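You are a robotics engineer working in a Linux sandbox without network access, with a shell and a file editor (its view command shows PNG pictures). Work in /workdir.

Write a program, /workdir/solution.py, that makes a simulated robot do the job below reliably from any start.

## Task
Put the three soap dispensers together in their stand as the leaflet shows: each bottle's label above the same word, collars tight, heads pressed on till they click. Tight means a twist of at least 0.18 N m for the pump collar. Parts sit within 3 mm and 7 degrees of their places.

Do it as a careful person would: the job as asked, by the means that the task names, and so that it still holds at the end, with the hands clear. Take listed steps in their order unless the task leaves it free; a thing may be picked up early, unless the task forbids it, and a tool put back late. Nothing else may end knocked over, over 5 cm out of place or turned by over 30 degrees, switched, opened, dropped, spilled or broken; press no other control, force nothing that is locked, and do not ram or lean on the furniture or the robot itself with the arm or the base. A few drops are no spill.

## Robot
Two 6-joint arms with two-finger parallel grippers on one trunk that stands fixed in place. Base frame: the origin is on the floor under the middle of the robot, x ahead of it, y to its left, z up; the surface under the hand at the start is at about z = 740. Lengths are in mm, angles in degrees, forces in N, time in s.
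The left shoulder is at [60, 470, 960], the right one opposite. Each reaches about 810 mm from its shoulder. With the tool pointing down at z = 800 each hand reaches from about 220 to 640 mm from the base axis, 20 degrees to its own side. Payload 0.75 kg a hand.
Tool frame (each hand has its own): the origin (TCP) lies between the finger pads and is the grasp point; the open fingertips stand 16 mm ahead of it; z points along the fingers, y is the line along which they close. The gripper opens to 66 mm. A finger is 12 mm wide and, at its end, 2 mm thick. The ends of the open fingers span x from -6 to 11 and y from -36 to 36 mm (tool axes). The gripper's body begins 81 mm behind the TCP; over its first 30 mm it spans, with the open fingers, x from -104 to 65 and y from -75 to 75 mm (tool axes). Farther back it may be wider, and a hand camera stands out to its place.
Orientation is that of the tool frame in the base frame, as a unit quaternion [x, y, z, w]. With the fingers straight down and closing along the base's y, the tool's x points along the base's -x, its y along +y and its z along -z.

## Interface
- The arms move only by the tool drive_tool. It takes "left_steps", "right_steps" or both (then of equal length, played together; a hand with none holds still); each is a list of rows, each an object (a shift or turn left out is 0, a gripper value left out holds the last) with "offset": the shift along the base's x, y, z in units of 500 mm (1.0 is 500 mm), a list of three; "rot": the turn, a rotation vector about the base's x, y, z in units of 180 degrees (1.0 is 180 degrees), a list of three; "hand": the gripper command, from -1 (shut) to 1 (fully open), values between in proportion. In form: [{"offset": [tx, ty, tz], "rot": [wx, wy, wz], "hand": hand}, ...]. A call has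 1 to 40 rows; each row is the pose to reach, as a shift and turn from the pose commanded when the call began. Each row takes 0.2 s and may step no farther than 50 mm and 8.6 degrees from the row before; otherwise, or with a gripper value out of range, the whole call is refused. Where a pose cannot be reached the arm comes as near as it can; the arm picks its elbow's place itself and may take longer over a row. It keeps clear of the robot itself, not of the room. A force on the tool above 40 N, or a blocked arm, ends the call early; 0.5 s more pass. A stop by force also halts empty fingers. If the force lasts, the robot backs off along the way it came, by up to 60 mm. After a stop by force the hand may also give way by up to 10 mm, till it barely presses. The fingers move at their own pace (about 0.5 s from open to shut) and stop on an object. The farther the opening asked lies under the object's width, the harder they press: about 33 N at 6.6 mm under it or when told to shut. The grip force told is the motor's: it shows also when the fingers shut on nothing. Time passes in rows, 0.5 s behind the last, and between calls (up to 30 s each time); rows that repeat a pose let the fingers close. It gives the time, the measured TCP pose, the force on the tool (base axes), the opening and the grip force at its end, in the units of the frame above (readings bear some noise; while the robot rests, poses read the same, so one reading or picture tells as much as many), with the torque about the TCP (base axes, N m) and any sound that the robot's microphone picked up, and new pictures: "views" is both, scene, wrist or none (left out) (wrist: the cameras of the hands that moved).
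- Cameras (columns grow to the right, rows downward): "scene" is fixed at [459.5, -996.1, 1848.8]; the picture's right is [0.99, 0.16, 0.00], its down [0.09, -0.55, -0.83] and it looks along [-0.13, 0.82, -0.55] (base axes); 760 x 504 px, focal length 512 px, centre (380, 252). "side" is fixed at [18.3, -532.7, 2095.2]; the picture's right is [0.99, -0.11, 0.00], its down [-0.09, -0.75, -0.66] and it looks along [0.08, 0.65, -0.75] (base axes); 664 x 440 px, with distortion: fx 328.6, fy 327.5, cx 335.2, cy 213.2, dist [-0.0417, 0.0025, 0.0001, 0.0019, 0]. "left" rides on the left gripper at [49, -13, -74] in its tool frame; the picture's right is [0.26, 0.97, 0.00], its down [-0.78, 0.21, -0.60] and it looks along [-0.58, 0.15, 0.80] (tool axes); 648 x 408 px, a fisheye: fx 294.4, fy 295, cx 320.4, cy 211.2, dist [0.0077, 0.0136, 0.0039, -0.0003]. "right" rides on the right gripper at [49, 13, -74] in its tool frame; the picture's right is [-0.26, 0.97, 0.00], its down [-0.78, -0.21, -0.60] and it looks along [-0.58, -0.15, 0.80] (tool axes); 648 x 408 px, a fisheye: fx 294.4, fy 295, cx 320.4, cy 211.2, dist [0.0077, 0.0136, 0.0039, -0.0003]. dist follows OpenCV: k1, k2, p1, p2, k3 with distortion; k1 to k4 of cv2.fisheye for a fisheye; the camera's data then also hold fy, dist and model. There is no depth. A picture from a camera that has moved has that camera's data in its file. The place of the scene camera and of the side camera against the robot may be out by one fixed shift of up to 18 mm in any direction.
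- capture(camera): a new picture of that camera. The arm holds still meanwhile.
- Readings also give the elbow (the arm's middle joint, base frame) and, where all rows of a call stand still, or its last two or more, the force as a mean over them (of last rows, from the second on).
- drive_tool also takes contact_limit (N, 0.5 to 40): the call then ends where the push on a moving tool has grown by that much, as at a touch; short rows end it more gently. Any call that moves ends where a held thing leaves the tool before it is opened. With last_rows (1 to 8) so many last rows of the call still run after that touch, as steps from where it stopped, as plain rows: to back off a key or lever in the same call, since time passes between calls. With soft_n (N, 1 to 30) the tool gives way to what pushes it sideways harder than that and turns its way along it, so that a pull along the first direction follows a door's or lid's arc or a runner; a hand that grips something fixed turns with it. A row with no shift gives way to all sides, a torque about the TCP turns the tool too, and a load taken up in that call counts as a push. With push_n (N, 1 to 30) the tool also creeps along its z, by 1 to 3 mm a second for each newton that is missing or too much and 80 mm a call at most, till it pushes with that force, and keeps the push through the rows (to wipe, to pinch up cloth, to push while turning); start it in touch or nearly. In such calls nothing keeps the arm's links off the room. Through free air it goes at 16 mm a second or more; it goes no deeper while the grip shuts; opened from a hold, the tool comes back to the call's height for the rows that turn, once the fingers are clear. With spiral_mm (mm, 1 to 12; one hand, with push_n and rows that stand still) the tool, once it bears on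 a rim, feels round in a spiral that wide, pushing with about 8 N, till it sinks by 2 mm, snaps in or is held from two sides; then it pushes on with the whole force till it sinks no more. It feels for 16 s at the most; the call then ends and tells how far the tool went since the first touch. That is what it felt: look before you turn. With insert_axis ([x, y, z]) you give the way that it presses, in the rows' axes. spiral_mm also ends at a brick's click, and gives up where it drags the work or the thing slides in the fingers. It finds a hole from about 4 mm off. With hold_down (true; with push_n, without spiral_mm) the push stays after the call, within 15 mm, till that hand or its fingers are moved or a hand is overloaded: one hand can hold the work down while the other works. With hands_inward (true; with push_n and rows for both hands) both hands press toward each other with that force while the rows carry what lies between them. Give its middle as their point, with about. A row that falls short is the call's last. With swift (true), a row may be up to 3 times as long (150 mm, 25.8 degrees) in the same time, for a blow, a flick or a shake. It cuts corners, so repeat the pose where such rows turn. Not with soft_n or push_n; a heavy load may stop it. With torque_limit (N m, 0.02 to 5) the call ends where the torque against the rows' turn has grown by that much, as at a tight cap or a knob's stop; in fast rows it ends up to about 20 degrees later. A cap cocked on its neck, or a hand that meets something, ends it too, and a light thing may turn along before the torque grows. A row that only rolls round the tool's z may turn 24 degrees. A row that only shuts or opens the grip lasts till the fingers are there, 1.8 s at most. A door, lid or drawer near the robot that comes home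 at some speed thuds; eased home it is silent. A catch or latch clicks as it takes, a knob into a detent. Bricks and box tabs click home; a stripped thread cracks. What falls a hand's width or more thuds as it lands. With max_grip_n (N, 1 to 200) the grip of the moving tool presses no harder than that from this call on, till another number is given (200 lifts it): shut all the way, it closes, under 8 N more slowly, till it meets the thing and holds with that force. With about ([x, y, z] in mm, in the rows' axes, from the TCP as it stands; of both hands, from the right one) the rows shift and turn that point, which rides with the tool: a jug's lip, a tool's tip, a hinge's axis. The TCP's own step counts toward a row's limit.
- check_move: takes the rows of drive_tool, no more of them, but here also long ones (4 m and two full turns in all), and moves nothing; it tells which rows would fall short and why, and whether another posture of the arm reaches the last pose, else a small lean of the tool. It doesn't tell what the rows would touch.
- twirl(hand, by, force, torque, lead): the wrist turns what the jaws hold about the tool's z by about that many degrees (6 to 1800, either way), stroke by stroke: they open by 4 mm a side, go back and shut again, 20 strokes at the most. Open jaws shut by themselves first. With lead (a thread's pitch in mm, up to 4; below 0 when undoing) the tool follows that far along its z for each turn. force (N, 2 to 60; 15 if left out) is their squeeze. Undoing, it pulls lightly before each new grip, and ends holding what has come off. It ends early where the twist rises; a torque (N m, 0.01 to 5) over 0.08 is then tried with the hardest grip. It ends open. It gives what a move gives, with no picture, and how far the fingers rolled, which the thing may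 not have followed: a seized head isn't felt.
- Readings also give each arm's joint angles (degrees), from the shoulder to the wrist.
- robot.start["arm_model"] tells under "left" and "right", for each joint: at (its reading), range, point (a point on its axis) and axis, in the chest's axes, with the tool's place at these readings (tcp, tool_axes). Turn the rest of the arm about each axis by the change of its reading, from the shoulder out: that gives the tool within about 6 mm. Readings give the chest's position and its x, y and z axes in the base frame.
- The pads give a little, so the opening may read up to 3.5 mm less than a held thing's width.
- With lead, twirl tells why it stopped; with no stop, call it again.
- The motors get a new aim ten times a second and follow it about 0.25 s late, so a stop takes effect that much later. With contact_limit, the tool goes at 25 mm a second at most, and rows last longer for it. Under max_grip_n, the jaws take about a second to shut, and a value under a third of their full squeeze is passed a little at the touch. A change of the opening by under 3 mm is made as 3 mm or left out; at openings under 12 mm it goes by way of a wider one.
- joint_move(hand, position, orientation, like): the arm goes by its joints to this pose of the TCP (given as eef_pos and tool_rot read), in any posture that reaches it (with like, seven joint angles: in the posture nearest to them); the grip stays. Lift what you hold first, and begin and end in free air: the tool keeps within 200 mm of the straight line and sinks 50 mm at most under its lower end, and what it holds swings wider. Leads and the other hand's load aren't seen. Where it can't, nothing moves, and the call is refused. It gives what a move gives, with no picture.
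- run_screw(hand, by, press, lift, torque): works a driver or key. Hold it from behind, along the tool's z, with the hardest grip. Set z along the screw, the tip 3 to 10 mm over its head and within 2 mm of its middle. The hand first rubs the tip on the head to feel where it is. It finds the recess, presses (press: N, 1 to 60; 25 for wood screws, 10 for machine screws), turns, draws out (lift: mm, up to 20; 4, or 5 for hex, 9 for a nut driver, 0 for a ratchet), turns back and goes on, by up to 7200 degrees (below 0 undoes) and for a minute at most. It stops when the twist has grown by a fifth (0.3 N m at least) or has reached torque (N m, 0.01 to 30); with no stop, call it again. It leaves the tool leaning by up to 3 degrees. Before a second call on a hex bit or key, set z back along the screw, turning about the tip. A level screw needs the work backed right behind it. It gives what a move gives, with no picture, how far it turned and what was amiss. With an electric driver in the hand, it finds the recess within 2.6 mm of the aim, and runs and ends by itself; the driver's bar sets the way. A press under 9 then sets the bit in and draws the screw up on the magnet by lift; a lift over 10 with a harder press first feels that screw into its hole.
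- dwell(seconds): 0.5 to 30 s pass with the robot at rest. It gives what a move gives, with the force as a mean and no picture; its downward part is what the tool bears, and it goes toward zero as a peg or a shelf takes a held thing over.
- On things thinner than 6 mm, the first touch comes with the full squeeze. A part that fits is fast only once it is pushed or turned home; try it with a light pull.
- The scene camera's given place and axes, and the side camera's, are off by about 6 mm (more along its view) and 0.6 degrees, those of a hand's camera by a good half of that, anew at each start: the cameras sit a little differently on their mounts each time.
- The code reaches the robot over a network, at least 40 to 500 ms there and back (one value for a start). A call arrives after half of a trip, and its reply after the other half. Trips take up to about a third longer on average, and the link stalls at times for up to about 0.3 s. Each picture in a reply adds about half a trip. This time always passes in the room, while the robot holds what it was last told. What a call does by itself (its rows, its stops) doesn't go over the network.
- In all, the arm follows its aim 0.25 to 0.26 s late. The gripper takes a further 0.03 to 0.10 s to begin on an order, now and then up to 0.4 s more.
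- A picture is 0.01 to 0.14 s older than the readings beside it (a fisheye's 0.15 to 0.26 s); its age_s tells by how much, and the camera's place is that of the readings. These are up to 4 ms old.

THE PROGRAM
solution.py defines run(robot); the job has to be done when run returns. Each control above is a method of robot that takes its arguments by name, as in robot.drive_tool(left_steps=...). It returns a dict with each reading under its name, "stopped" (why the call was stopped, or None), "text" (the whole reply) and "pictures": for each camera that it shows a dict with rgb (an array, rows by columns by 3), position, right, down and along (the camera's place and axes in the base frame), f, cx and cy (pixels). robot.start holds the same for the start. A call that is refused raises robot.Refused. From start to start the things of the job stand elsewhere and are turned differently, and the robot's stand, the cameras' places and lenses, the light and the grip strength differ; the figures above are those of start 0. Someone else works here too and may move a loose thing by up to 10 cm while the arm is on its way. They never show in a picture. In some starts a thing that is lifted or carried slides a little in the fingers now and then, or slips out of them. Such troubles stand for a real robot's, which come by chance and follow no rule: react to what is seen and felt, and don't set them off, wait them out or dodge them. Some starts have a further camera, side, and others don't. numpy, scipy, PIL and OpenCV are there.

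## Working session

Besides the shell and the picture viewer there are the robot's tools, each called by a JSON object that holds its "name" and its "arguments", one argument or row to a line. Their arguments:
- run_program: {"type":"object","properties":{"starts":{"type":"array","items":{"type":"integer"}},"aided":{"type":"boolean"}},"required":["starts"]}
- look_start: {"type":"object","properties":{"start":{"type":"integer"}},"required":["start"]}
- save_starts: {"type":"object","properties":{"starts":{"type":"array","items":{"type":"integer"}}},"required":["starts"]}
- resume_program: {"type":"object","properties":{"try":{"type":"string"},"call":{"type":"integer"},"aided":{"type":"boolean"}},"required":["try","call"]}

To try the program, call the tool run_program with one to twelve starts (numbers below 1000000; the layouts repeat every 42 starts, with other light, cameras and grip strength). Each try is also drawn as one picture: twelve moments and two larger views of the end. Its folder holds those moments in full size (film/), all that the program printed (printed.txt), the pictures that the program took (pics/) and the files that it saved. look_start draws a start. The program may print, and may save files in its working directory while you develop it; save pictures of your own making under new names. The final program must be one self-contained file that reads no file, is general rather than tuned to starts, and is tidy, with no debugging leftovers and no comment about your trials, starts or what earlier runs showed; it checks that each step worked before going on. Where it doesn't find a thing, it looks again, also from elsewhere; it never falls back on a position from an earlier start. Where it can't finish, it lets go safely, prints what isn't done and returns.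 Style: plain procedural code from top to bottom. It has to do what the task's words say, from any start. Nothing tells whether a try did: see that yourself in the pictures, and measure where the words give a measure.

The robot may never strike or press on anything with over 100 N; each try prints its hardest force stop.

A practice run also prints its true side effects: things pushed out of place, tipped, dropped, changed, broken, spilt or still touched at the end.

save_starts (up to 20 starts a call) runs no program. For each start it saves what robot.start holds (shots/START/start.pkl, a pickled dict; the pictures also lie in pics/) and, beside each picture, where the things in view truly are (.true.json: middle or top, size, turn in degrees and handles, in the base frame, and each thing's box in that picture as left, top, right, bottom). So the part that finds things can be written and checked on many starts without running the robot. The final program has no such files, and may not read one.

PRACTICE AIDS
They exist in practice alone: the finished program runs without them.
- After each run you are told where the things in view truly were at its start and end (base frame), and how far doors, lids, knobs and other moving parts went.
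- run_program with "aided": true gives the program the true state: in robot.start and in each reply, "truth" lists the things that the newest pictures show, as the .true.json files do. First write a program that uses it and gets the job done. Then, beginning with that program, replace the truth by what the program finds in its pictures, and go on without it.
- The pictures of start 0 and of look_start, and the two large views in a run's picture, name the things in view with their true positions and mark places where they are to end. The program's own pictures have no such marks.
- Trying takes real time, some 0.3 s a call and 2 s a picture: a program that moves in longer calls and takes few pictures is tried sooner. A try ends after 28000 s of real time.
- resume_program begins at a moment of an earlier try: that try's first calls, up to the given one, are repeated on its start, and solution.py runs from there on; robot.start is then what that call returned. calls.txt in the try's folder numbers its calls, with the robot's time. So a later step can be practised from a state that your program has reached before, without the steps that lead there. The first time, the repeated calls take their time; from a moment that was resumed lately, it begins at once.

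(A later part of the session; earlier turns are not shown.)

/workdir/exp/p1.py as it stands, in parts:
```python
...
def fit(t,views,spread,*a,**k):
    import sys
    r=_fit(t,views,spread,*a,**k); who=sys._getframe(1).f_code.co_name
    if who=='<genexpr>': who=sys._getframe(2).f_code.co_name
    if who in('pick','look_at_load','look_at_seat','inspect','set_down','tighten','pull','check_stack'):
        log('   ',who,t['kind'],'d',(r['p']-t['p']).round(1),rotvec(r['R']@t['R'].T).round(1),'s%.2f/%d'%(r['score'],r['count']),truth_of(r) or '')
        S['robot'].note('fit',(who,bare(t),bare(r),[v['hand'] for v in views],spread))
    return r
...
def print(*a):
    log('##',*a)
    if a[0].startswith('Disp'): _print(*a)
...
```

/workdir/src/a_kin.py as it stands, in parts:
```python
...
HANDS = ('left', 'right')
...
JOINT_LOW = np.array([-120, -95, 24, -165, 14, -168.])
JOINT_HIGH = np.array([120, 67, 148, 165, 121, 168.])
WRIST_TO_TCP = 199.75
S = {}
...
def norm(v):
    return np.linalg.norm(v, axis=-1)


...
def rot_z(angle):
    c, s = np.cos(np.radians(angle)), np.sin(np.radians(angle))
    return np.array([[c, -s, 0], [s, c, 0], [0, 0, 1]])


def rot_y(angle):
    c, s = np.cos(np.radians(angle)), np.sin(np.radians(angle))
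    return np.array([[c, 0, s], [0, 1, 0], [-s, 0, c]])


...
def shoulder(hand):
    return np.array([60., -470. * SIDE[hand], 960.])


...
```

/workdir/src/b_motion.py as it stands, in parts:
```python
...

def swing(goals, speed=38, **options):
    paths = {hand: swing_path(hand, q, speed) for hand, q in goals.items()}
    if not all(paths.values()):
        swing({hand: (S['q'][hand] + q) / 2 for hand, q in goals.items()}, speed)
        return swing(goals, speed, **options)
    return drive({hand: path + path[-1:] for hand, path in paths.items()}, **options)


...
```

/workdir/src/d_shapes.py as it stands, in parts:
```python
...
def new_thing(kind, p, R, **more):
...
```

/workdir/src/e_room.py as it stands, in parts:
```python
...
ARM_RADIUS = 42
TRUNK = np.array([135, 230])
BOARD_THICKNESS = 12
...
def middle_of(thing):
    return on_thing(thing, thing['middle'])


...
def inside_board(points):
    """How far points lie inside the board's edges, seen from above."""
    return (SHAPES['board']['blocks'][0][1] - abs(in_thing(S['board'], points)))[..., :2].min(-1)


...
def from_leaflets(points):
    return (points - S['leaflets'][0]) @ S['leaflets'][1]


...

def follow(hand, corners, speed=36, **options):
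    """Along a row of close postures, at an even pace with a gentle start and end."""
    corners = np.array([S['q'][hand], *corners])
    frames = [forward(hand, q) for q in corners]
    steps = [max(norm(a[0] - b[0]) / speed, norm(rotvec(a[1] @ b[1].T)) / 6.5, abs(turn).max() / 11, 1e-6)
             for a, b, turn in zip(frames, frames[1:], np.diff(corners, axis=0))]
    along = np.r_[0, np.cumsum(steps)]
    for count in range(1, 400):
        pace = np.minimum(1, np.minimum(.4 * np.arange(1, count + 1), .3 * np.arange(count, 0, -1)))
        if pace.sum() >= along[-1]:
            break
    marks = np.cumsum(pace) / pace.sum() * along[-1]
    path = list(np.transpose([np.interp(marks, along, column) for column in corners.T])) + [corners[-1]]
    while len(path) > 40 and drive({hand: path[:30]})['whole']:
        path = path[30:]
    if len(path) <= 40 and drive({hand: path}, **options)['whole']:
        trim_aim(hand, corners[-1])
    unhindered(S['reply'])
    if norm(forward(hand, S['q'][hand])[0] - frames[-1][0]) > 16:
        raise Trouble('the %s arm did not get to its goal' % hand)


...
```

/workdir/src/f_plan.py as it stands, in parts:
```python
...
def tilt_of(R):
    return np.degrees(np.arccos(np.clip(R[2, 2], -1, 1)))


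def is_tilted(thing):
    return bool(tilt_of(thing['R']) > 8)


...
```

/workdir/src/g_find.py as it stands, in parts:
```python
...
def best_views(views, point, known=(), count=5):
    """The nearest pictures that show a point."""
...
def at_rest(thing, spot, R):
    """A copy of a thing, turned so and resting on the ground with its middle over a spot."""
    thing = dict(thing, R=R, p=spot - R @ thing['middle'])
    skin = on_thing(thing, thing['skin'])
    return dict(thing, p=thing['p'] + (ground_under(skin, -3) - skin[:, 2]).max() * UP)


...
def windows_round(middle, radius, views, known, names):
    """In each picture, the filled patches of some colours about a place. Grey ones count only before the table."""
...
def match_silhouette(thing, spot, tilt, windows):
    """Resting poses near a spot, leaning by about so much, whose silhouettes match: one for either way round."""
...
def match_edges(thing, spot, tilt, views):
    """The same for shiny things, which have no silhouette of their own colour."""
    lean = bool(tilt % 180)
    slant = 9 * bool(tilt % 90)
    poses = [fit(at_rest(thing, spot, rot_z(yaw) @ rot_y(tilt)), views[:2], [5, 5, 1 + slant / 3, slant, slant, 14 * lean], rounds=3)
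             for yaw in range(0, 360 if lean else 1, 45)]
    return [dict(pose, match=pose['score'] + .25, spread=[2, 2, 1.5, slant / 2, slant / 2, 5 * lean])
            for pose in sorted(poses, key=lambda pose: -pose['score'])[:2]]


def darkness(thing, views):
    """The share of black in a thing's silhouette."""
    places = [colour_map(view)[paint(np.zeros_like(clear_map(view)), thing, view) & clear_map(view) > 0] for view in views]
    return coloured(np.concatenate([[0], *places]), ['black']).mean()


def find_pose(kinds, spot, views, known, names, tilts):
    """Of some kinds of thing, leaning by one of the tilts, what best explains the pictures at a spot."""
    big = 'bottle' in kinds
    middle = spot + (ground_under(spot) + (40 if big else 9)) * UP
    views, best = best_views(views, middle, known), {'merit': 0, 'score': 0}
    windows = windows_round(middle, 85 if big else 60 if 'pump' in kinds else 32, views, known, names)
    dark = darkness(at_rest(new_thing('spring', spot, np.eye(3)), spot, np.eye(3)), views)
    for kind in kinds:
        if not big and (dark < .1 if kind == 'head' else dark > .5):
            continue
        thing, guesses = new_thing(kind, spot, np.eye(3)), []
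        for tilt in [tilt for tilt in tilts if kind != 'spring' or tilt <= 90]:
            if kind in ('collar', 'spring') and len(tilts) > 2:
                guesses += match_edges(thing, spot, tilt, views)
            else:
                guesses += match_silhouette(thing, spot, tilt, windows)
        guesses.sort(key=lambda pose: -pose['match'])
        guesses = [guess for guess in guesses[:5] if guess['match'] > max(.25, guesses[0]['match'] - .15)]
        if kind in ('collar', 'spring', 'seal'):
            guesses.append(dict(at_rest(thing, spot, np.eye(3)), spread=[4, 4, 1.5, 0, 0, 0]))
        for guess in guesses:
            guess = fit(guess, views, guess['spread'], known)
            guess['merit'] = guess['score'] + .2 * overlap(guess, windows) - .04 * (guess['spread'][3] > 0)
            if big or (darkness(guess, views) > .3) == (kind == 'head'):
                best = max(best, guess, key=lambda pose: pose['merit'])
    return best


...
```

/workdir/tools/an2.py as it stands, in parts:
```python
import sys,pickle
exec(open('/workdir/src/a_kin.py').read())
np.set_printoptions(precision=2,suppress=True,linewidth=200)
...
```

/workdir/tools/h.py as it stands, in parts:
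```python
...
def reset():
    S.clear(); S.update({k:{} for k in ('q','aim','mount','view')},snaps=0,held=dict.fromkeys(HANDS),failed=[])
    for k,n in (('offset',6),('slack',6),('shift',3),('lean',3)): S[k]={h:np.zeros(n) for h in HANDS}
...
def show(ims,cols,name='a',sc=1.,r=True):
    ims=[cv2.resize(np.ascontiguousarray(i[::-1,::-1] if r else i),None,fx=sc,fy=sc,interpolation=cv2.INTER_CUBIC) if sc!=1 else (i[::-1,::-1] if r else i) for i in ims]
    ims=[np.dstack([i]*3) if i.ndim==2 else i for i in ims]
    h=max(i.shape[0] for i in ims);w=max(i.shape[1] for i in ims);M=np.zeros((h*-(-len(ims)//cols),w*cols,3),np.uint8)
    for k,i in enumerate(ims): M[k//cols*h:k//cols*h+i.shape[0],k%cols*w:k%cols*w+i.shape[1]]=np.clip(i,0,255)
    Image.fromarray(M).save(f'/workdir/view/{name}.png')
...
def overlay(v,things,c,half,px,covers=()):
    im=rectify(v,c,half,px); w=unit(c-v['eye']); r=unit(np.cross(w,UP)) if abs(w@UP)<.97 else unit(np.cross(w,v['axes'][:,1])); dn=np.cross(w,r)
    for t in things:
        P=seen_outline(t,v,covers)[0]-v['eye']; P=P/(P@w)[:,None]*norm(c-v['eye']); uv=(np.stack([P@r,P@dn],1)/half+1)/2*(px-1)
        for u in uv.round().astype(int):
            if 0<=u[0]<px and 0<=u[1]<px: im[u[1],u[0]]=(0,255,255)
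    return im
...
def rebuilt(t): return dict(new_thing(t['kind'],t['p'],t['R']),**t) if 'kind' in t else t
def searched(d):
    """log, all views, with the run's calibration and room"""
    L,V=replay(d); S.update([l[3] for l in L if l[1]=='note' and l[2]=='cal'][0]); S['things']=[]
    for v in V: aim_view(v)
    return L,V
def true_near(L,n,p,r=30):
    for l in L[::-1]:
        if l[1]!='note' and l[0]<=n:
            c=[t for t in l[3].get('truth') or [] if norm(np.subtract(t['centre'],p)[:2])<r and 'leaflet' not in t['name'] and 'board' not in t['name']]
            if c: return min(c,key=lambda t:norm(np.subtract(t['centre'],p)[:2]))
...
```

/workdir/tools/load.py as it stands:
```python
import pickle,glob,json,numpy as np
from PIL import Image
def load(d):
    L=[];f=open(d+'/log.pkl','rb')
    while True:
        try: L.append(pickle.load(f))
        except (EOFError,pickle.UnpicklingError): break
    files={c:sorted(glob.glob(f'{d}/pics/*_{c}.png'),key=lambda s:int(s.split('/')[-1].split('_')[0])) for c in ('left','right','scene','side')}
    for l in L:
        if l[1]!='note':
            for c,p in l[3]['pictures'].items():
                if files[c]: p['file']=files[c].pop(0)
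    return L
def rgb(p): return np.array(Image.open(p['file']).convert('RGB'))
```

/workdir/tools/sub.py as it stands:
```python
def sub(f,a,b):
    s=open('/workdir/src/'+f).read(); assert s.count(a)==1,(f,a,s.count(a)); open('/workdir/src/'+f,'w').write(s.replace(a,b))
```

View /workdir/view/a.png

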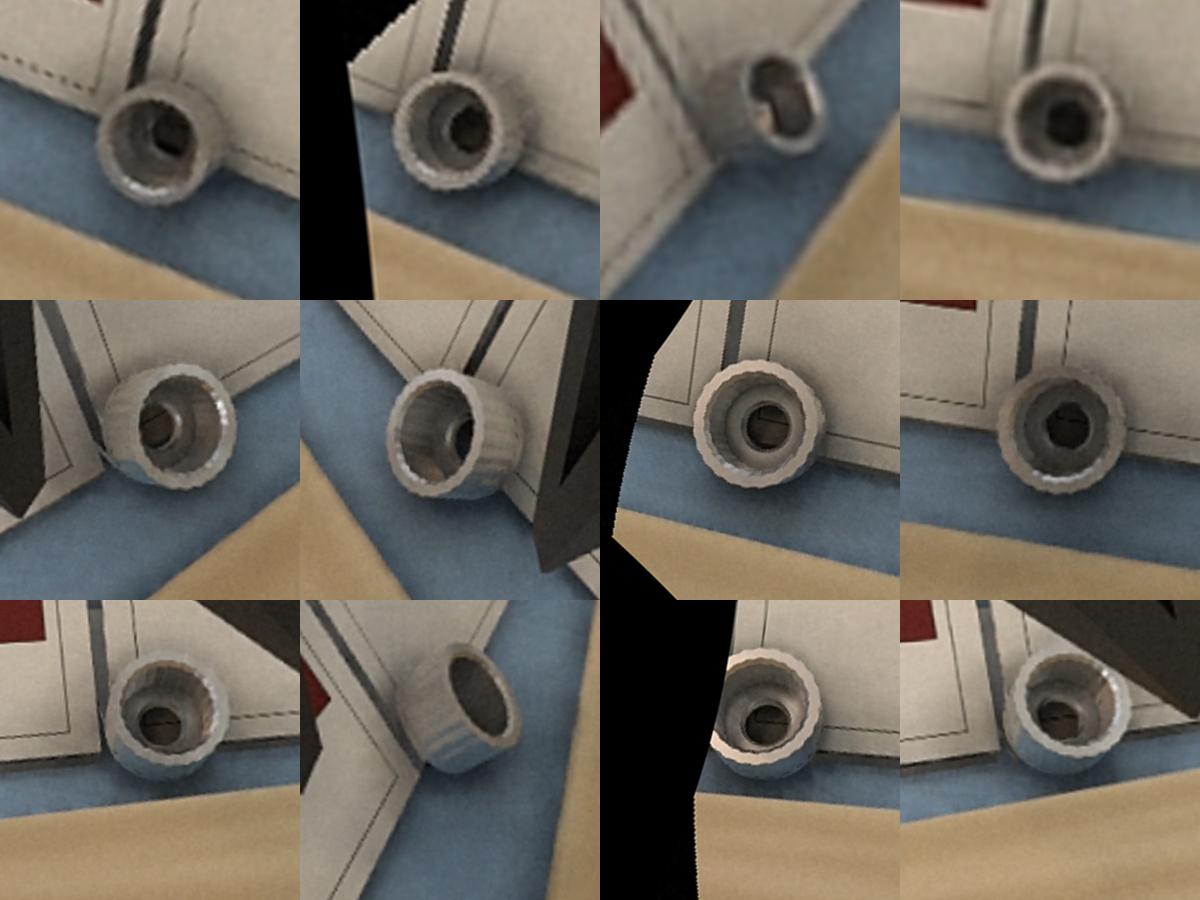

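```bash
cd /workdir; cat > /tmp/v2.py <<'E'
exec(open('/workdir/tools/h.py').read())
for k in range(42):
    f='/tmp/scene%d.pkl'%k
    if not os.path.exists(f): continue
    reset(); sc=pickle.load(open(f,'rb')); S.update(sc)
    for t in sc['things']:
        m=middle_of(t)
        if t['kind'] in('rack','pump','stand'): continue
        d=min(norm((m-shoulder(h))[:2]) for h in HANDS)
        if is_tilted(t) or inside_board(m)<5 or d>660:
            print(k,t['kind'],m.round(),'z',t['R'][:,2].round(2),'x',t['R'][:,0].round(2) if t['kind'] in('head',) else '','tilt %.0f in %.0f leaf %.0f reach %.0f s%.2f'%(tilt_of(t['R']),inside_board(m),from_leaflets(m),d,t['score']))
E
python /tmp/v2.py
```

```text
0 bottle [592. 721. 761.] z [0.29 0.96 0.  ] x  tilt 90 in -81 leaf 72 reach 588 s0.57
1 bottle [604. 683. 769.] z [-0.17  0.99 -0.03] x  tilt 91 in -60 leaf 64 reach 584 s0.54
1 spring [633. -46. 757.] z [-0.59 -0.16  0.79] x  tilt 38 in -8 leaf 38 reach 713 s0.38
2 seal [493. 579. 757.] z [0. 0. 1.] x  tilt 0 in 3 leaf 155 reach 446 s0.71
2 head [ 492. -373.  751.] z [ 0.  0. -1.] x [ 0.28 -0.96  0.  ] tilt 180 in -74 leaf 159 reach 443 s0.69
2 head [ 629. -239.  762.] z [0. 0. 1.] x [-0.09  1.    0.  ] tilt 0 in 1 leaf 45 reach 614 s0.56
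2 spring [288. 314. 761.] z [0. 0. 1.] x  tilt 0 in 3 leaf 336 reach 276 s0.55
3 collar [454. 432. 754.] z [0.01 0.5  0.86] x  tilt 30 in -11 leaf 199 reach 396 s0.64
3 head [632. -88. 749.] z [ 0.05 -0.14  0.99] x [-0.95  0.29  0.09] tilt 9 in -15 leaf 38 reach 688 s0.59
4 collar [632. 207. 764.] z [0. 0. 1.] x  tilt 0 in 4 leaf 45 reach 630 s0.61
4 seal [646. 381. 756.] z [ 0.96 -0.04  0.29] x  tilt 73 in -5 leaf 30 reach 593 s0.55
5 bottle [567.  29. 804.] z [0. 0. 1.] x  tilt 0 in 15 leaf 79 reach 672 s0.57
5 bottle [469. 455. 764.] z [-0.01  1.    0.  ] x  tilt 90 in -91 leaf 147 reach 409 s0.57
5 spring [569. -45. 760.] z [0. 0. 1.] x  tilt 0 in 12 leaf 55 reach 663 s0.53
6 head [ 439. -483.  751.] z [0. 0. 1.] x [ 0.03 -1.    0.  ] tilt 0 in -11 leaf 155 reach 379 s0.60
7 seal [624. 483. 757.] z [0. 0. 1.] x  tilt 0 in 5 leaf 42 reach 564 s0.65
7 spring [619. 190. 762.] z [-0.45 -0.17  0.88] x  tilt 29 in 4 leaf 49 reach 625 s0.36
8 seal [487. 619. 759.] z [0. 0. 1.] x  tilt 0 in 2 leaf 154 reach 452 s0.69
8 seal [620. 548. 752.] z [0.91 0.   0.41] x  tilt 66 in -6 leaf 36 reach 565 s0.59
10 head [ 596. -239.  766.] z [0. 0. 1.] x [ 0.95 -0.31  0.  ] tilt 0 in 4 leaf 71 reach 584 s0.62
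10 spring [630. 286. 764.] z [0. 0. 1.] x  tilt 0 in 2 leaf 34 reach 599 s0.54
11 head [ 521. -419.  751.] z [ 0.  0. -1.] x [-0.99 -0.16 -0.  ] tilt 180 in -55 leaf 92 reach 464 s0.66
11 spring [561. -13. 763.] z [0. 0. 1.] x  tilt 0 in 24 leaf 63 reach 678 s0.41
13 bottle [614. 120. 804.] z [0. 0. 1.] x  tilt 0 in 1 leaf 75 reach 655 s0.64
13 bottle [466. 603. 763.] z [-0.22  0.98  0.  ] x  tilt 90 in -86 leaf 183 reach 427 s0.56
15 bottle [461. 617. 802.] z [0. 0. 1.] x  tilt 0 in -1 leaf 209 reach 427 s0.68
15 seal [569. 615. 752.] z [0. 0. 1.] x  tilt 0 in 2 leaf 90 reach 529 s0.72
17 bottle [613. 189. 793.] z [0.7  0.   0.72] x  tilt 44 in -41 leaf 32 reach 620 s0.53
17 collar [502. 410. 755.] z [-0.03  0.56  0.83] x  tilt 34 in -11 leaf 108 reach 446 s0.56
17 head [ 621. -288.  754.] z [ 0.87  0.09 -0.49] x [-0.02  0.99  0.16] tilt 119 in -35 leaf 10 reach 590 s0.49
18 seal [447. 617. 756.] z [0. 0. 1.] x  tilt 0 in 3 leaf 197 reach 414 s0.71
18 head [ 461. -312.  749.] z [ 0. -0. -1.] x [ 0.42 -0.91  0.  ] tilt 180 in -51 leaf 182 reach 431 s0.69
18 head [645. 160. 753.] z [ 0.95 -0.17  0.27] x [0.12 0.98 0.16] tilt 74 in -14 leaf 24 reach 662 s0.54
21 bottle [550. 563. 765.] z [-0.07  1.   -0.  ] x  tilt 90 in -79 leaf 107 reach 499 s0.67
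22 bottle [662. 396. 805.] z [0. 0. 1.] x  tilt 0 in 4 leaf 74 reach 606 s0.64
22 collar [559. 653. 760.] z [0. 0. 1.] x  tilt 0 in 2 leaf 140 reach 532 s0.69
22 head [ 603. -221.  762.] z [0. 0. 1.] x [0.95 0.32 0.  ] tilt 0 in 2 leaf 103 reach 597 s0.58
24 spring [651. 263. 743.] z [0. 0. 1.] x  tilt 0 in -34 leaf 19 reach 626 s0.48
24 spring [617. 128. 756.] z [0. 0. 1.] x  tilt 0 in -0 leaf 56 reach 654 s0.43
24 head [ 650. -129.  751.] z [-0.66  0.42  0.63] x [ 0.15  0.89 -0.43] tilt 51 in -34 leaf 26 reach 681 s0.48
28 bottle [476. 552. 800.] z [0.   0.25 0.97] x  tilt 15 in -28 leaf 195 reach 424 s0.64
28 head [ 643. -100.  751.] z [-0.17 -0.46  0.87] x [-0.03 -0.88 -0.48] tilt 30 in -13 leaf 30 reach 691 s0.53
28 collar [625.  44. 761.] z [0. 0. 1.] x  tilt 0 in 1 leaf 49 reach 708 s0.66
29 bottle [519. 695. 762.] z [0.42 0.91 0.02] x  tilt 89 in -78 leaf 142 reach 511 s0.54
29 seal [620. 466. 754.] z [0. 0. 1.] x  tilt 0 in 1 leaf 49 reach 560 s0.70
29 head [ 488. -320.  749.] z [ 0.  0. -1.] x [0.98 0.21 0.  ] tilt 180 in -57 leaf 154 reach 454 s0.67
29 seal [541. 625. 746.] z [-0.01  0.89  0.45] x  tilt 63 in -7 leaf 114 reach 505 s0.63
30 seal [698. 491. 747.] z [ 0.93 -0.07  0.36] x  tilt 69 in -6 leaf 24 reach 639 s0.55
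31 bottle [618. 124. 805.] z [0. 0. 1.] x  tilt 0 in 3 leaf 75 reach 657 s0.61
32 head [613.  54. 765.] z [0. 0. 1.] x [0.26 0.97 0.  ] tilt 0 in 23 leaf 59 reach 692 s0.64
32 spring [ 438. -300.  751.] z [0. 0. 1.] x  tilt 0 in -26 leaf 203 reach 415 s0.56
32 spring [655. 292. 752.] z [-1.    0.03  0.  ] x  tilt 90 in -21 leaf 15 reach 622 s0.46
33 bottle [507. 575. 804.] z [0. 0. 1.] x  tilt 0 in -0 leaf 229 reach 459 s0.61
33 bottle [663.  86. 805.] z [0. 0. 1.] x  tilt 0 in 18 leaf 90 reach 715 s0.65
33 head [677. 169. 763.] z [-0.67  0.39  0.63] x [ 0.01 -0.84  0.54] tilt 51 in 5 leaf 58 reach 686 s0.45
35 bottle [518. 665. 764.] z [-0.6   0.8  -0.01] x  tilt 91 in -75 leaf 143 reach 498 s0.57
35 seal [643. 370. 755.] z [0. 0. 1.] x  tilt 0 in 1 leaf 30 reach 591 s0.67
35 spring [ 638. -114.  747.] z [0. 0. 1.] x  tilt 0 in -11 leaf 30 reach 679 s0.50
36 bottle [659. 170. 794.] z [ 0.68 -0.01  0.74] x  tilt 43 in -43 leaf 33 reach 670 s0.65
36 spring [ 617. -125.  759.] z [0. 0. 1.] x  tilt 0 in 4 leaf 52 reach 655 s0.42
36 spring [598.  62. 758.] z [0. 0. 1.] x  tilt 0 in 20 leaf 68 reach 675 s0.46
37 spring [ 648. -109.  746.] z [0. 0. 1.] x  tilt 0 in -15 leaf 25 reach 690 s0.49
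37 head [ 649. -312.  750.] z [-0.33  0.64  0.69] x [-0.12 -0.75  0.65] tilt 46 in -14 leaf 25 reach 610 s0.46
40 bottle [612.  34. 806.] z [0. 0. 1.] x  tilt 0 in 16 leaf 79 reach 703 s0.62
40 spring [643. 271. 750.] z [-1.    0.07 -0.  ] x  tilt 90 in -17 leaf 24 reach 616 s0.50
41 bottle [500. 602. 768.] z [0.29 0.96 0.  ] x  tilt 90 in -71 leaf 115 reach 459 s0.56
```

```bash
cd /workdir; grep -n "RELAY\|##\|LOOK\|pose.*head\|pick head\|grip" runs/017_start1088/dev.txt | awk -F'[: ]' '$2>=480' | sed -n 1,60p | cut -c1-190
```

```text
425:488 1406s FIT spring [475.9 244.8 756.3] yaw 0 tilt 0 ('T', [479, 247], -99.0, 0, [752.0, 768.0]) s0.57 pocket 0 left cost 0 grip -30/0 cpu 223
427:492 1425s     grip 16.3 True
438:505 1444s FIT spring [ 338.3 -281.   754.4] yaw 30 tilt 0 ('T', [339, -279], -27.0, 0, [752.0, 768.0]) s0.62 pocket 2 right cost 0 grip -0/0 cpu 225
440:511 1459s     grip 17.0 True
454:520 1478s FIT head [ 346.4 -359.   753.7] yaw 42 tilt 0 ('T', [420, -396], -60.0, 0, [752.0, 773.0]) s0.67 pocket 1 right cost 3 grip -20/0 cpu 229
455:521 1487s     pick head d [0.8 1.  0. ] [ 0.  0. -1.] s0.60/211 ('T', [420, -396], -60.0, 0, [752.0, 773.0])
456:523 1490s     grip 24.5 True
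470:535 1512s FIT head [ 428.6 -392.5  754.7] yaw -150 tilt 0 ('T', [420, -396], -60.0, 0, [752.0, 773.0]) s0.60 pocket 2 right cost 2 grip -160/0 cpu 231
471:536 1519s     pick head d [-0.4  0.1 -0.3] [0.  0.  0.1] s0.60/193 ('T', [420, -396], -60.0, 0, [752.0, 773.0])
472:538 1522s     grip 24.5 True
484:546 1537s LOOK AGAIN []
485:558 1601s pose [ 652.5 -172.5] ['head'] 2 head [ 646.9 -161.3  743.6] yaw 133 tilt 0 merit 0.54 score 0.43
486:558 1601s pose [ 285.  -462.5] ['head'] 2 - merit 0.00 score 0.00
487:558 1601s pose [ 310. -465.] ['head'] 2 - merit 0.00 score 0.00
488:558 1601s pose [ 625. -390.] ['head'] 2 - merit 0.00 score 0.00
489:558 1601s pose [270. -10.] ['head'] 2 - merit 0.00 score 0.00
490:558 1601s pose [ 630.  -337.5] ['head'] 2 - merit 0.00 score 0.00
491:558 1601s pose [280. 415.] ['head'] 2 - merit 0.00 score 0.00
492:558 1601s pose [275.  202.5] ['head'] 2 - merit 0.00 score 0.00
493:558 1601s pose [272.5 -42.5] ['head'] 2 - merit 0.00 score 0.00
494:558 1601s pose [ 607.5 -462.5] ['head'] 2 - merit 0.00 score 0.00
495:558 1601s pose [ 625. -240.] ['head'] 2 - merit 0.00 score 0.00
496:558 1601s pose [ 582.5 -462.5] ['head'] 2 - merit 0.00 score 0.00
497:558 1601s pose [ 632.5 -447.5] ['head'] 2 - merit 0.00 score 0.00
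498:558 1601s pose [275.  117.5] ['head'] 2 - merit 0.00 score 0.00
499:558 1601s pose [277.5  92.5] ['head'] 2 - merit 0.00 score 0.00
500:558 1601s pose [ 632.5 -425. ] ['head'] 2 - merit 0.00 score 0.00
501:558 1601s pose [ 335. -465.] ['head'] 2 - merit 0.00 score 0.00
503:561 1619s pose [ 652.5 -172.5] ['head'] 2 head [ 648.  -161.3  744.3] yaw 135 tilt 0 merit 0.49 score 0.39
504:561 1619s pose [ 652.5 -172.5] ['head'] 6 head [ 636.1 -162.4  755.9] yaw -91 tilt 85 merit 0.58 score 0.50
506:561 1619s RELAY head [ 636.1 -162.4  755.9] yaw -91 tilt 85 ('T', [316, -136], -88.0, 0, [896.0, 918.0]) s0.50 right cost 133 grip 130/-105 to [ 456. -159.  767.] lean 90 cpu 270
507:562 1652s     pick head d [ 1.  -2.8 -0.8] [0.9 0.7 7.9] s0.58/238 ('T', [316, -136], -88.0, 0, [896.0, 918.0])
508:569 1661s     grip 0.0 False
509:571 1664s ## Trying again, as the head did not come between the fingers.
510:571 1664s LOOK AGAIN [array([ 647.46, -163.48,  755.96])]
513:574 1681s pose [ 632.5 -162.5] ['head'] 2 head [ 637.7 -159.2  774.2] yaw -57 tilt 180 merit 0.51 score 0.37
514:574 1681s pose [ 655. -175.] ['head'] 2 head [ 642.6 -164.9  773.6] yaw 122 tilt 180 merit 0.48 score 0.34
515:574 1681s pose [ 615. -100.] ['head'] 2 - merit 0.00 score 0.00
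516:574 1681s pose [627.5 -25. ] ['head'] 2 - merit 0.00 score 0.00
517:574 1681s pose [ 545.  -467.5] ['head'] 2 - merit 0.00 score 0.00
518:574 1681s pose [ 457.5 -487.5] ['head'] 2 - merit 0.00 score 0.00
519:574 1681s pose [ 625.  -262.5] ['head'] 2 - merit 0.00 score 0.00
520:574 1681s pose [ 342.5 -557.5] ['head'] 2 - merit 0.00 score 0.00
521:574 1681s pose [ 435. -555.] ['head'] 2 - merit 0.00 score 0.00
522:574 1681s pose [ 525.  -442.5] ['head'] 2 - merit 0.00 score 0.00
523:574 1681s pose [ 625.  -397.5] ['head'] 2 - merit 0.00 score 0.00
524:574 1681s pose [ 420.  -487.5] ['head'] 2 - merit 0.00 score 0.00
526:576 1696s pose [ 632.5 -162.5] ['head'] 2 head [ 638.2 -159.8  773.3] yaw -34 tilt 180 merit 0.43 score 0.31
527:576 1696s pose [ 632.5 -162.5] ['head'] 6 head [ 638.8 -161.8  760. ] yaw -64 tilt 106 merit 0.49 score 0.40
530:578 1714s pose [ 655. -175.] ['head'] 2 head [ 641.3 -159.4  773.1] yaw 122 tilt 180 merit 0.45 score 0.32
531:578 1714s pose [ 655. -175.] ['head'] 6 head [ 639.8 -155.6  748.6] yaw -75 tilt 25 merit 0.51 score 0.40
533:580 1732s pose [ 615. -100.] ['head'] 2 - merit 0.00 score 0.00
534:580 1732s pose [ 615. -100.] ['head'] 6 - merit 0.00 score 0.00
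536:583 1747s pose [627.5 -25. ] ['head'] 2 - merit 0.00 score 0.00
537:583 1747s pose [627.5 -25. ] ['head'] 6 - merit 0.00 score 0.00
539:586 1764s pose [ 545.  -467.5] ['head'] 2 - merit 0.00 score 0.00
540:586 1764s pose [ 545.  -467.5] ['head'] 6 - merit 0.00 score 0.00
542:588 1775s pose [ 457.5 -487.5] ['head'] 2 - merit 0.00 score 0.00
543:588 1775s pose [ 457.5 -487.5] ['head'] 6 - merit 0.00 score 0.00
545:588 1775s LOOK AGAIN []
```

```bash
cd /workdir; cat tools/calls.py tools/sub.py; python tools/calls.py runs/017_start1059 403 408 2>&1 | cut -c1-400 | head -40; grep -n "^40[0-9] \|^45[0-3] " runs/017_start1059/dev.txt | cut -c1-260
```

```text
exec(open('/workdir/tools/h.py').read())
L=[l for l in load(sys.argv[1]) if l[1]!='note']; a,b=int(sys.argv[2]),int(sys.argv[3]); cmd={}
for l in L:
    o=l[3]
    for h in HANDS:
        p,R=np.array(o[h+'_eef_pos']),Rotation.from_quat(o[h+'_tool_rot']).as_matrix(); rows=l[2].get(h+'_steps')
        if l[0]==0: cmd[h]=p,R
        if rows:
            cmd[h]=(p,R) if o['stopped'] else (cmd[h][0]+500*np.array(rows[-1]['offset']),rot(180*np.array(rows[-1]['rot']))@cmd[h][1])
            if a<=l[0]<=b:
                q,qc=inverse(h,p,R),inverse(h,*cmd[h])
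                print(l[0],h[0],len(rows),p,'c-m',(cmd[h][0]-p).round(1),rotvec(cmd[h][1]@R.T).round(1),'q',None if q is None else q.round(),'F',np.round(o[h+'_ft_force']),o[h+'_opening'],[x[:70] for x in o['text'].splitlines() if not x.startswith(('left_','right_','clock','chest','left joints','right joints','stops so far','head pan'))] or '')
print('real %.0f s'%(L[-1][4]-L[0][4]))
def sub(f,a,b):
    s=open('/workdir/src/'+f).read(); assert s.count(a)==1,(f,a,s.count(a)); open('/workdir/src/'+f,'w').write(s.replace(a,b))
403 l 21 [ 328.    59.4 1002.7] c-m [-2.6  3.3  7.2] [-1.9  0.3 -0.5] q [55. 27. 63.  3. 89. 27.] F [ 4. -4. -2.] 66.0 
403 r 21 [ 404.3 -329.1  964.3] c-m [ 2.1 -0.2 -3. ] [ 0.6 -0.3 -0.5] q [ 34.   0. 112. -24.  63.  82.] F [-7. -5. -3.] 66.0 
404 l 16 [ 273.4  461.7 1006.6] c-m [-2.2  4.2 -7.2] [-1.   0.1 -0.3] q [ -1. -28. 127.   4.  80.  10.] F [6. 0. 3.] 66.0 
405 r 16 [ 264.8 -109.7  823.7] c-m [-1.3 -2.7 -8. ] [-0.3  0.7 -0.3] q [ 70.  19. 119. -40.  32.  84.] F [0. 2. 5.] 66.0 
406 r 7 [ 264.1 -108.8  791.5] c-m [ -1.    4.5 -18.4] [ 0.6  0.7 -0.1] q [ 70.  24. 119. -46.  28.  91.] F [1. 2. 4.] 48.0 ['right hand out of reach, approached as far as the arm can: row 5 (row ']
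407 r 2 [ 264.  -108.9  791.4] c-m [  0.6   8.4 -29.5] [0.9 1.  0.2] q [ 70.  24. 119. -46.  28.  91.] F [0. 2. 4.] 48.0 ['right hand out of reach, approached as far as the arm can: row 1 (row ']
408 r 2 [ 263.9 -109.   791.2] c-m [  2.3  12.6 -40.5] [1.4 1.3 0.3] q [ 70.  24. 119. -46.  28.  91.] F [0. 1. 4.] 48.0 ['right hand out of reach, approached as far as the arm can: row 1 (row ']
real 4144 s
431:403 1334s pose [ 277.5 -122.5] ['collar'] 2 collar [ 269.8 -117.6  753.2] yaw 0 tilt 0 merit 0.85 score 0.69
432:403 1334s searched 20 cpu 325
433:403 1334s FIT collar [ 269.8 -117.6  753.2] yaw 0 tilt 0 ('T', [328, -47], 72.0, 0, [862.0, 880.0]) s0.69 pocket 2 right cost 63 grip 15/24 cpu 326
434:405 1348s     pick collar d [-0.5  2.5 -0.8] [0. 0. 0.] s0.71/178 ('T', [328, -47], 72.0, 0, [862.0, 880.0])
435:406 1350s   ! ["right hand out of reach, approached as far as the arm can: row 5 (row 5: the arm would meet the robot's body; short by 10.0 mm and 1.0 degrees)"]
436:407 1351s   ! ["right hand out of reach, approached as far as the arm can: row 1 (row 1: the arm would meet the robot's body; short by 12.0 mm and 1.0 degrees)"]
437:408 1352s   ! ["right hand out of reach, approached as far as the arm can: row 1 (row 1: the arm would meet the robot's body; short by 12.0 mm and 1.0 degrees)"]
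438:409 1353s   ! ["right hand out of reach, approached as far as the arm can: row 1 (row 1: the arm would meet the robot's body; short by 12.0 mm and 1.0 degrees)"]
515:452 1633s looked [610.   17.5 758.1] [('left', 182), ('left', 181)]
516:452 1633s pose [610.   17.5] ['collar'] 2 collar [611.7  17.8 751.5] yaw 0 tilt 0 merit 0.16 score 0.16
517:452 1633s pose [610.   17.5] ['collar'] 6 collar [613.    9.4 758.4] yaw -1 tilt 31 merit 0.33 score 0.37
518:452 1633s ## Trying again, as a move was refused: row 7 steps farther than a row can; nothing moved.
519:452 1633s LOOK AGAIN []
520:453 1647s    trim left [ -1.2   1.5 -12. ] 0
```

```bash
cd /workdir; cat tools/t12.py | head -40; cat > /tmp/v1.py <<'E'
exec(open('/workdir/tools/h.py').read())
d='runs/017_start1088'; L,V=searched(d)
c=np.array([645,-163,752.]); ims=[]
P=[l for l in L if l[1]=='note' and l[2]=='pose' and len(l[3][3])>2 and norm(l[3][1][:2]-c[:2])<25 and 'kind' in l[3][4]]
print([(l[0],round(l[3][4]['score'],2)) for l in P])
for n0,n in ((546,562),(571,578)):
    vs=best_views([v for v in V if n0<v['n']<=n],c,(),5); t=rebuilt([l for l in P if l[0]<=n][-1][3][4])
    print([(v['n'],int(norm(v['eye']-c))) for v in vs])
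    ims+=[overlay(v,[t],c,40,240) for v in vs]
    W=windows_round(c,32,vs,[],('grey','black')); 
    ims+=[cv2.resize((w[2]*170+w[3]*80).astype(np.uint8),(240,240),interpolation=0)[::-1,::-1] for w in W]
show(ims,5,r=False)
E
python /tmp/v1.py
```

```text
exec(open('/workdir/tools/h.py').read())
D=pickle.load(open('/tmp/D.pkl','rb'))
from scipy.optimize import least_squares
def res(x):
    return np.concatenate([(d+A@x[48+6*k:54+6*k]-arm*x[36:42]-tool*x[42:48]+tau@x[:36].reshape(6,6)) for k,(d,A,tau,sag,arm,tool,q) in enumerate(D)])
x=least_squares(lambda x:np.r_[res(x).ravel(),1e-3*x],np.zeros(48+6*len(D)),loss='soft_l1',f_scale=.1).x
print(x.reshape(-1,6).round(2)); r=res(x); print(r.std(0),np.median(abs(r),0)*1.5)
[(14, 0.39), (43, 0.38), (113, 0.39), (561, 0.5), (576, 0.4), (578, 0.4), (603, 0.39), (629, 0.39), (656, 0.42), (683, 0.41)]
[(562, 140), (560, 242), (561, 242), (551, 378), (556, 381)]
[(575, 197), (578, 236), (577, 240), (576, 247), (572, 275)]
```

View /workdir/view/a.png

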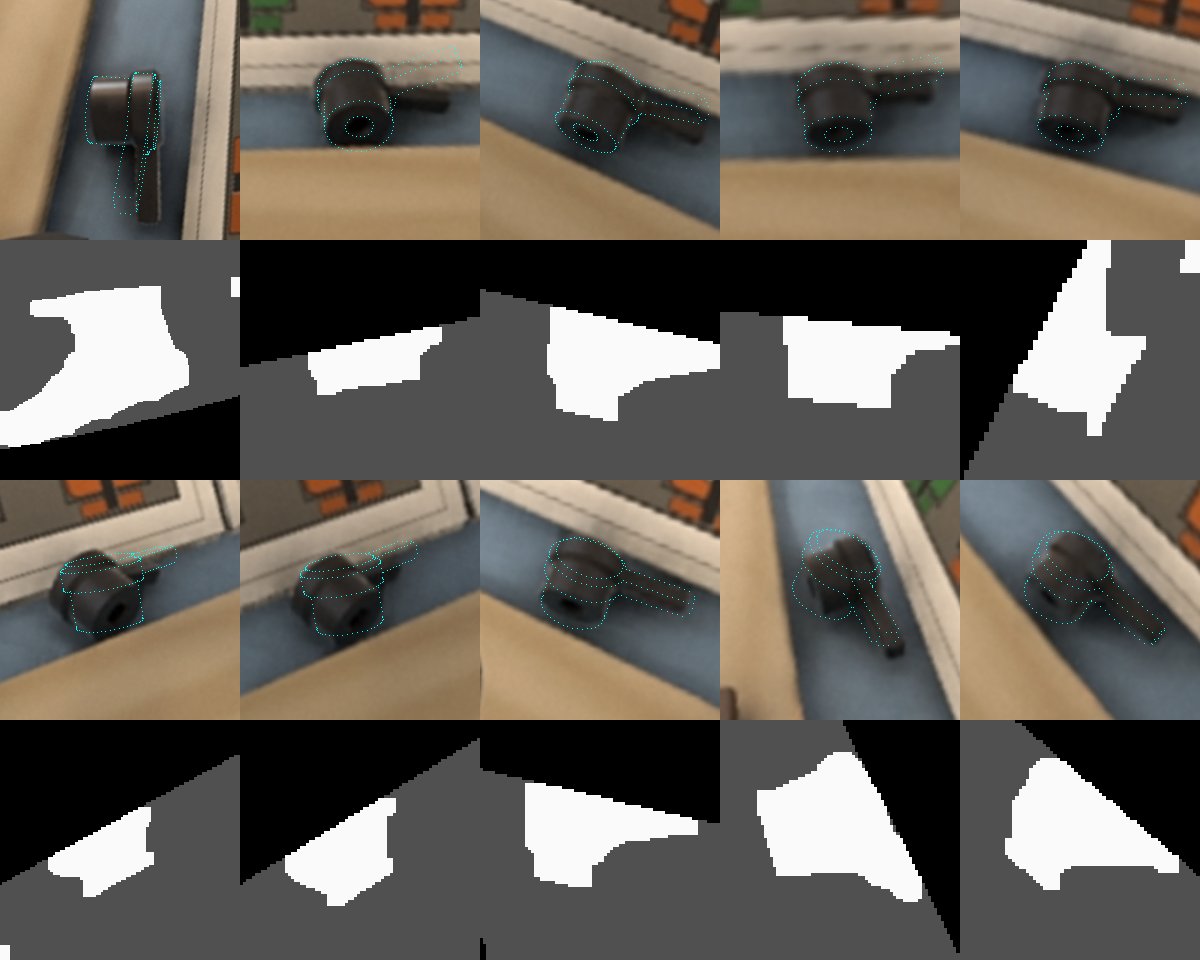

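```bash
cd /workdir; cp -r src src_old5; cat > /tmp/e1.py <<'E'
import sys; sys.path.insert(0,'/workdir/tools')
from sub import sub
sub('a_kin.py','JOINT_HIGH = np.array([120, 67, 148,','JOINT_HIGH = np.array([120, 70.5, 148,')
sub('e_room.py','TRUNK = np.array([135, 230])','TRUNK = np.array([158, 230])')
sub('e_room.py','def follow(hand, corners, speed=36,','def follow(hand, corners, speed=33,')
sub('b_motion.py','def swing(goals, speed=38,','def swing(goals, speed=34,')
# ---- finding
sub('g_find.py','''    """The same for shiny things, which have no silhouette of their own colour."""
    lean = bool(tilt % 180)
    slant = 9 * bool(tilt % 90)
    poses = [fit(at_rest(thing, spot, rot_z(yaw) @ rot_y(tilt)), views[:2], [5, 5, 1 + slant / 3, slant, slant, 14 * lean], rounds=3)
             for yaw in range(0, 360 if lean else 1, 45)]
    return [dict(pose, match=pose['score'] + .25, spread=[2, 2, 1.5, slant / 2, slant / 2, 5 * lean])
            for pose in sorted(poses, key=lambda pose: -pose['score'])[:2]]
''','''    """The same by outlines, for things whose colour doesn't mark them off. A leaning head rests on its spout."""
    head, lean = thing['kind'] == 'head', bool(tilt % 180)
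    slant, turn = (9 if tilt % 90 else 5 * head * lean), 12 * (head or lean)
    poses = [fit(at_rest(thing, spot, rot_z(yaw) @ rot_y(tilt) @ rot_z(spin)), views[:2],
                 [5, 5, 1 + slant / 3, slant, slant, turn], rounds=3)
             for yaw in range(0, 360 if turn else 1, 30 if head else 45) for spin in ((76, -76) if head and lean else [0])]
    return [dict(pose, match=pose['score'], spread=[2, 2, 1.5, slant / 2, slant / 2, turn / 2.4])
            for pose in sorted(poses, key=lambda pose: -pose['score'])[:2]]
''')
sub('g_find.py','''        thing, guesses = new_thing(kind, spot, np.eye(3)), []
        for tilt in [tilt for tilt in tilts if kind != 'spring' or tilt <= 90]:
            if kind in ('collar', 'spring') and len(tilts) > 2:
                guesses += match_edges(thing, spot, tilt, views)
            else:
                guesses += match_silhouette(thing, spot, tilt, windows)
        guesses.sort(key=lambda pose: -pose['match'])
        guesses = [guess for guess in guesses[:5] if guess['match'] > max(.25, guesses[0]['match'] - .15)]
        if kind in''','''        thing, guesses = new_thing(kind, spot, np.eye(3)), []
        leans = [tilt for tilt in tilts if kind != 'spring' or tilt <= 90]
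        if kind not in ('collar', 'spring') or len(tilts) < 3:
            guesses += likeliest([match_silhouette(thing, spot, tilt, windows) for tilt in leans])
        if kind in ('collar', 'spring', 'head') and len(tilts) > 2:
            guesses += likeliest([match_edges(thing, spot, tilt, views) for tilt in leans])
        if kind in''')
sub('g_find.py','''def darkness(thing, views):''','''def likeliest(groups):
    poses = sorted(itertools.chain(*groups), key=lambda pose: -pose['match'])
    return [pose for pose in poses[:5] if pose['match'] > max(.2, poses[0]['match'] - .15)]


def darkness(thing, views):''')
E
python /tmp/e1.py; cat > tools/t14.py <<'E'
# re-run the logged closer-look pose searches
exec(open('/workdir/tools/h.py').read())
TL=eval(sys.argv[1]); ims=[]
for d in sys.argv[3:]:
    d=glob.glob('/workdir/runs/'+d)[0]; L,V=searched(d); ncal=[l[0] for l in L if l[1]=='note' and l[2]=='cal'][0]; last=0; done=[]
    for l in L:
        if l[1]=='note' and l[2]=='pose' and l[0]>ncal and 'bottle' not in l[3][0] and eval(sys.argv[2],dict(globals(),kinds=l[3][0],r=l[3][4],n=l[0],spot=l[3][1],tilts=l[3][3])):
            kinds,spot,names,tilts,r,known=l[3]
            if (l[0],tuple(spot)) in done: continue
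            done.append((l[0],tuple(spot))); known=[rebuilt(t) for t in known]
            vs=[v for v in V if l[0]-4<v['n']<=l[0] or v['n']<=ncal and l[0]<60]; t0=time.process_time()
            p=find_pose(kinds,spot,vs,known,names,TL); T=true_near(L,l[0],spot)
            if 'kind' not in p: print(os.path.basename(d),l[0],spot[:2],'nothing'); continue
            print(os.path.basename(d),l[0],spot[:2],'was',r.get('kind'),'t%.0f s%.2f'%(tilt_of(r['R']),r['score']) if 'R' in r else '','now',p['kind'],middle_of(p).round(),'t%.0f s%.2f m%.2f'%(tilt_of(p['R']),p['score'],p['merit']),'z',p['R'][:,2],'x',p['R'][:,0],T and (T['name'],T['tilt']),'%.0fs'%(time.process_time()-t0),flush=True)
            c=middle_of(p); ims+=[overlay(v,[p],c,36,200) for v in (best_views(vs,c,known,2)*2)[:2]]
show(ims,6,os.environ.get('O','a'),r=False)
E
O=a python tools/t14.py "[0,30,60,90,120,150,180]" "'head' in kinds and r.get('kind')=='head' and n<700" 017_start1088 & O=b python tools/t14.py "[0,30,60,90,120,150,180]" "'head' in kinds and r.get('kind')=='head'" 015_start437 015_start438 015_start444 015_start457 015_start423 015_start449; wait
```

```text
015_start437 14 [ 317.5 -275. ] was head t0 s0.69 now head [ 315. -274.  762.] t0 s0.69 m0.84 z [0. 0. 1.] x [0.47 0.88 0.  ] ('pump head', 0) 19s
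017_start1088 14 [ 647.5 -162.5] was head t180 s0.39 now head [ 648. -160.  755.] t85 s0.52 m0.62 z [0.98 0.17 0.09] x [ 0.19 -0.96 -0.23] None 22s
015_start437 14 [ 255. -325.] was head t0 s0.66 now head [ 257. -321.  762.] t0 s0.66 m0.78 z [0. 0. 1.] x [ 0.19 -0.98  0.  ] None 17s
017_start1088 40 [ 650. -165.] was head t180 s0.44 now head [ 649. -161.  756.] t82 s0.54 m0.62 z [0.98 0.13 0.14] x [ 0.16 -0.97 -0.21] None 18s
015_start437 14 [ 615. -290.] was head t0 s0.39 now head [ 619. -288.  755.] t139 s0.60 m0.68 z [ 0.66  0.08 -0.75] x [-0.04 -0.99 -0.14] None 20s
017_start1088 43 [ 650. -165.] was head t180 s0.38 now head [ 648. -160.  756.] t83 s0.52 m0.62 z [0.98 0.15 0.13] x [ 0.18 -0.95 -0.24] None 23s
015_start437 25 [ 615. -290.] was head t131 s0.54 now head [ 619. -288.  755.] t133 s0.57 m0.66 z [ 0.73  0.03 -0.69] x [-0.09 -0.99 -0.14] None 24s
017_start1088 45 [627.5 -80. ] was head t0 s0.17 now head [581. -79. 766.] t112 s0.16 m0.22 z [-0.83 -0.4  -0.38] x [-0.38 -0.08  0.92] None 26s
015_start444 14 [370.   92.5] was head t0 s0.68 now head [366.  90. 759.] t0 s0.68 m0.83 z [0. 0. 1.] x [0.73 0.69 0.  ] ('pump head', 0) 20s
017_start1088 110 [ 642.5 -167.5] was head t180 s0.42 now head [ 650. -162.  755.] t83 s0.58 m0.67 z [0.98 0.16 0.12] x [ 0.18 -0.95 -0.25] None 22s
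015_start444 14 [467.5 112.5] was head t0 s0.67 now head [465. 111. 758.] t0 s0.67 m0.81 z [0. 0. 1.] x [-1.    0.07  0.  ] None 26s
017_start1088 110 [270.  70.] was head t180 s0.43 now head [257.  70. 761.] t58 s0.74 m0.70 z [0.76 0.38 0.53] x [-0.45  0.89 -0.  ] None 11s
015_start444 14 [ 650.  -102.5] was head t180 s0.40 now head [ 652. -127.  749.] t175 s0.50 m0.60 z [-0.09 -0.02 -1.  ] x [-0.14  0.99 -0.01] None 20s
017_start1088 113 [ 642.5 -167.5] was head t0 s0.37 now head [ 648. -161.  755.] t83 s0.55 m0.63 z [0.99 0.1  0.12] x [ 0.12 -0.97 -0.21] None 29s
017_start1088 558 [ 652.5 -172.5] was head t0 s0.43 now head [ 649. -161.  754.] t86 s0.54 m0.64 z [0.99 0.13 0.06] x [ 0.13 -0.97 -0.18] None 17s
015_start423 27 [622.5 -90. ] was head t11 s0.48 now head [634. -90. 747.] t6 s0.58 m0.68 z [0.02 0.11 0.99] x [-0.95  0.32 -0.02] ('pump head', 0) 32s
017_start1088 561 [ 652.5 -172.5] was head t0 s0.39 now head [ 646. -161.  756.] t83 s0.56 m0.66 z [0.98 0.17 0.12] x [ 0.19 -0.95 -0.26] None 23s
015_start449 14 [ 490. -320.] was head t180 s0.67 now head [ 488. -320.  749.] t180 s0.67 m0.83 z [-0. -0. -1.] x [ 0.98  0.21 -0.  ] None 34s
017_start1088 574 [ 632.5 -162.5] was head t180 s0.37 now head [ 645. -155.  758.] t61 s0.41 m0.50 z [0.88 0.07 0.48] x [ 0.3  -0.86 -0.42] None 27s
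017_start1088 574 [ 655. -175.] was head t180 s0.34 now head [ 646. -154.  754.] t45 s0.39 m0.48 z [ 0.71 -0.    0.71] x [ 0.34 -0.88 -0.34] None 26s
015_start449 14 [315.   52.5] was head t0 s0.68 now head [316.  53. 761.] t0 s0.68 m0.85 z [0. 0. 1.] x [-0.97  0.25  0.  ] ('pump head', 0) 34s
015_start449 14 [462.5 -35. ] was head t0 s0.65 now head [459. -34. 759.] t0 s0.65 m0.81 z [0. 0. 1.] x [ 0.47 -0.89  0.  ] ('pump head', 0) 24s
017_start1088 576 [ 632.5 -162.5] was head t180 s0.31 now head [ 647. -155.  755.] t79 s0.58 m0.68 z [0.97 0.17 0.2 ] x [ 0.22 -0.95 -0.24] None 28s
017_start1088 578 [ 655. -175.] was head t180 s0.32 now head [ 647. -155.  755.] t86 s0.53 m0.64 z [0.98 0.19 0.07] x [ 0.2  -0.96 -0.2 ] None 26s
017_start1088 600 [ 657.5 -175. ] was head t180 s0.33 now head [ 653. -175.  751.] t73 s0.45 m0.55 z [-0.88 -0.37  0.3 ] x [-0.37  0.93  0.04] None 15s
017_start1088 603 [ 657.5 -175. ] was head t180 s0.38 now head [ 646. -155.  755.] t32 s0.40 m0.49 z [-0.18  0.5   0.85] x [-0.04 -0.87  0.5 ] None 29s
017_start1088 626 [ 657.5 -175. ] was head t0 s0.43 now head [ 649. -155.  756.] t55 s0.57 m0.66 z [-0.81 -0.07  0.58] x [ 0.11 -0.99  0.04] None 14s
017_start1088 629 [ 657.5 -175. ] was head t0 s0.40 now head [ 648. -155.  755.] t89 s0.55 m0.66 z [0.97 0.25 0.02] x [ 0.25 -0.93 -0.26] None 25s
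017_start1088 653 [ 655.  -172.5] was head t0 s0.42 now head [ 647. -155.  756.] t83 s0.50 m0.61 z [0.98 0.16 0.11] x [ 0.16 -0.98 -0.06] None 17s
017_start1088 656 [ 655.  -172.5] was head t0 s0.40 now head [ 649. -155.  755.] t95 s0.49 m0.57 z [ 0.94  0.32 -0.09] x [ 0.29 -0.93 -0.24] None 25s
017_start1088 680 [ 657.5 -175. ] was head t180 s0.34 now head [ 653. -174.  750.] t76 s0.46 m0.56 z [-0.82 -0.52  0.24] x [-0.49  0.85  0.17] None 16s
017_start1088 683 [ 657.5 -175. ] was head t0 s0.39 now head [ 646. -154.  756.] t29 s0.39 m0.48 z [-0.2   0.45  0.87] x [ 0.   -0.89  0.46] None 22s
```

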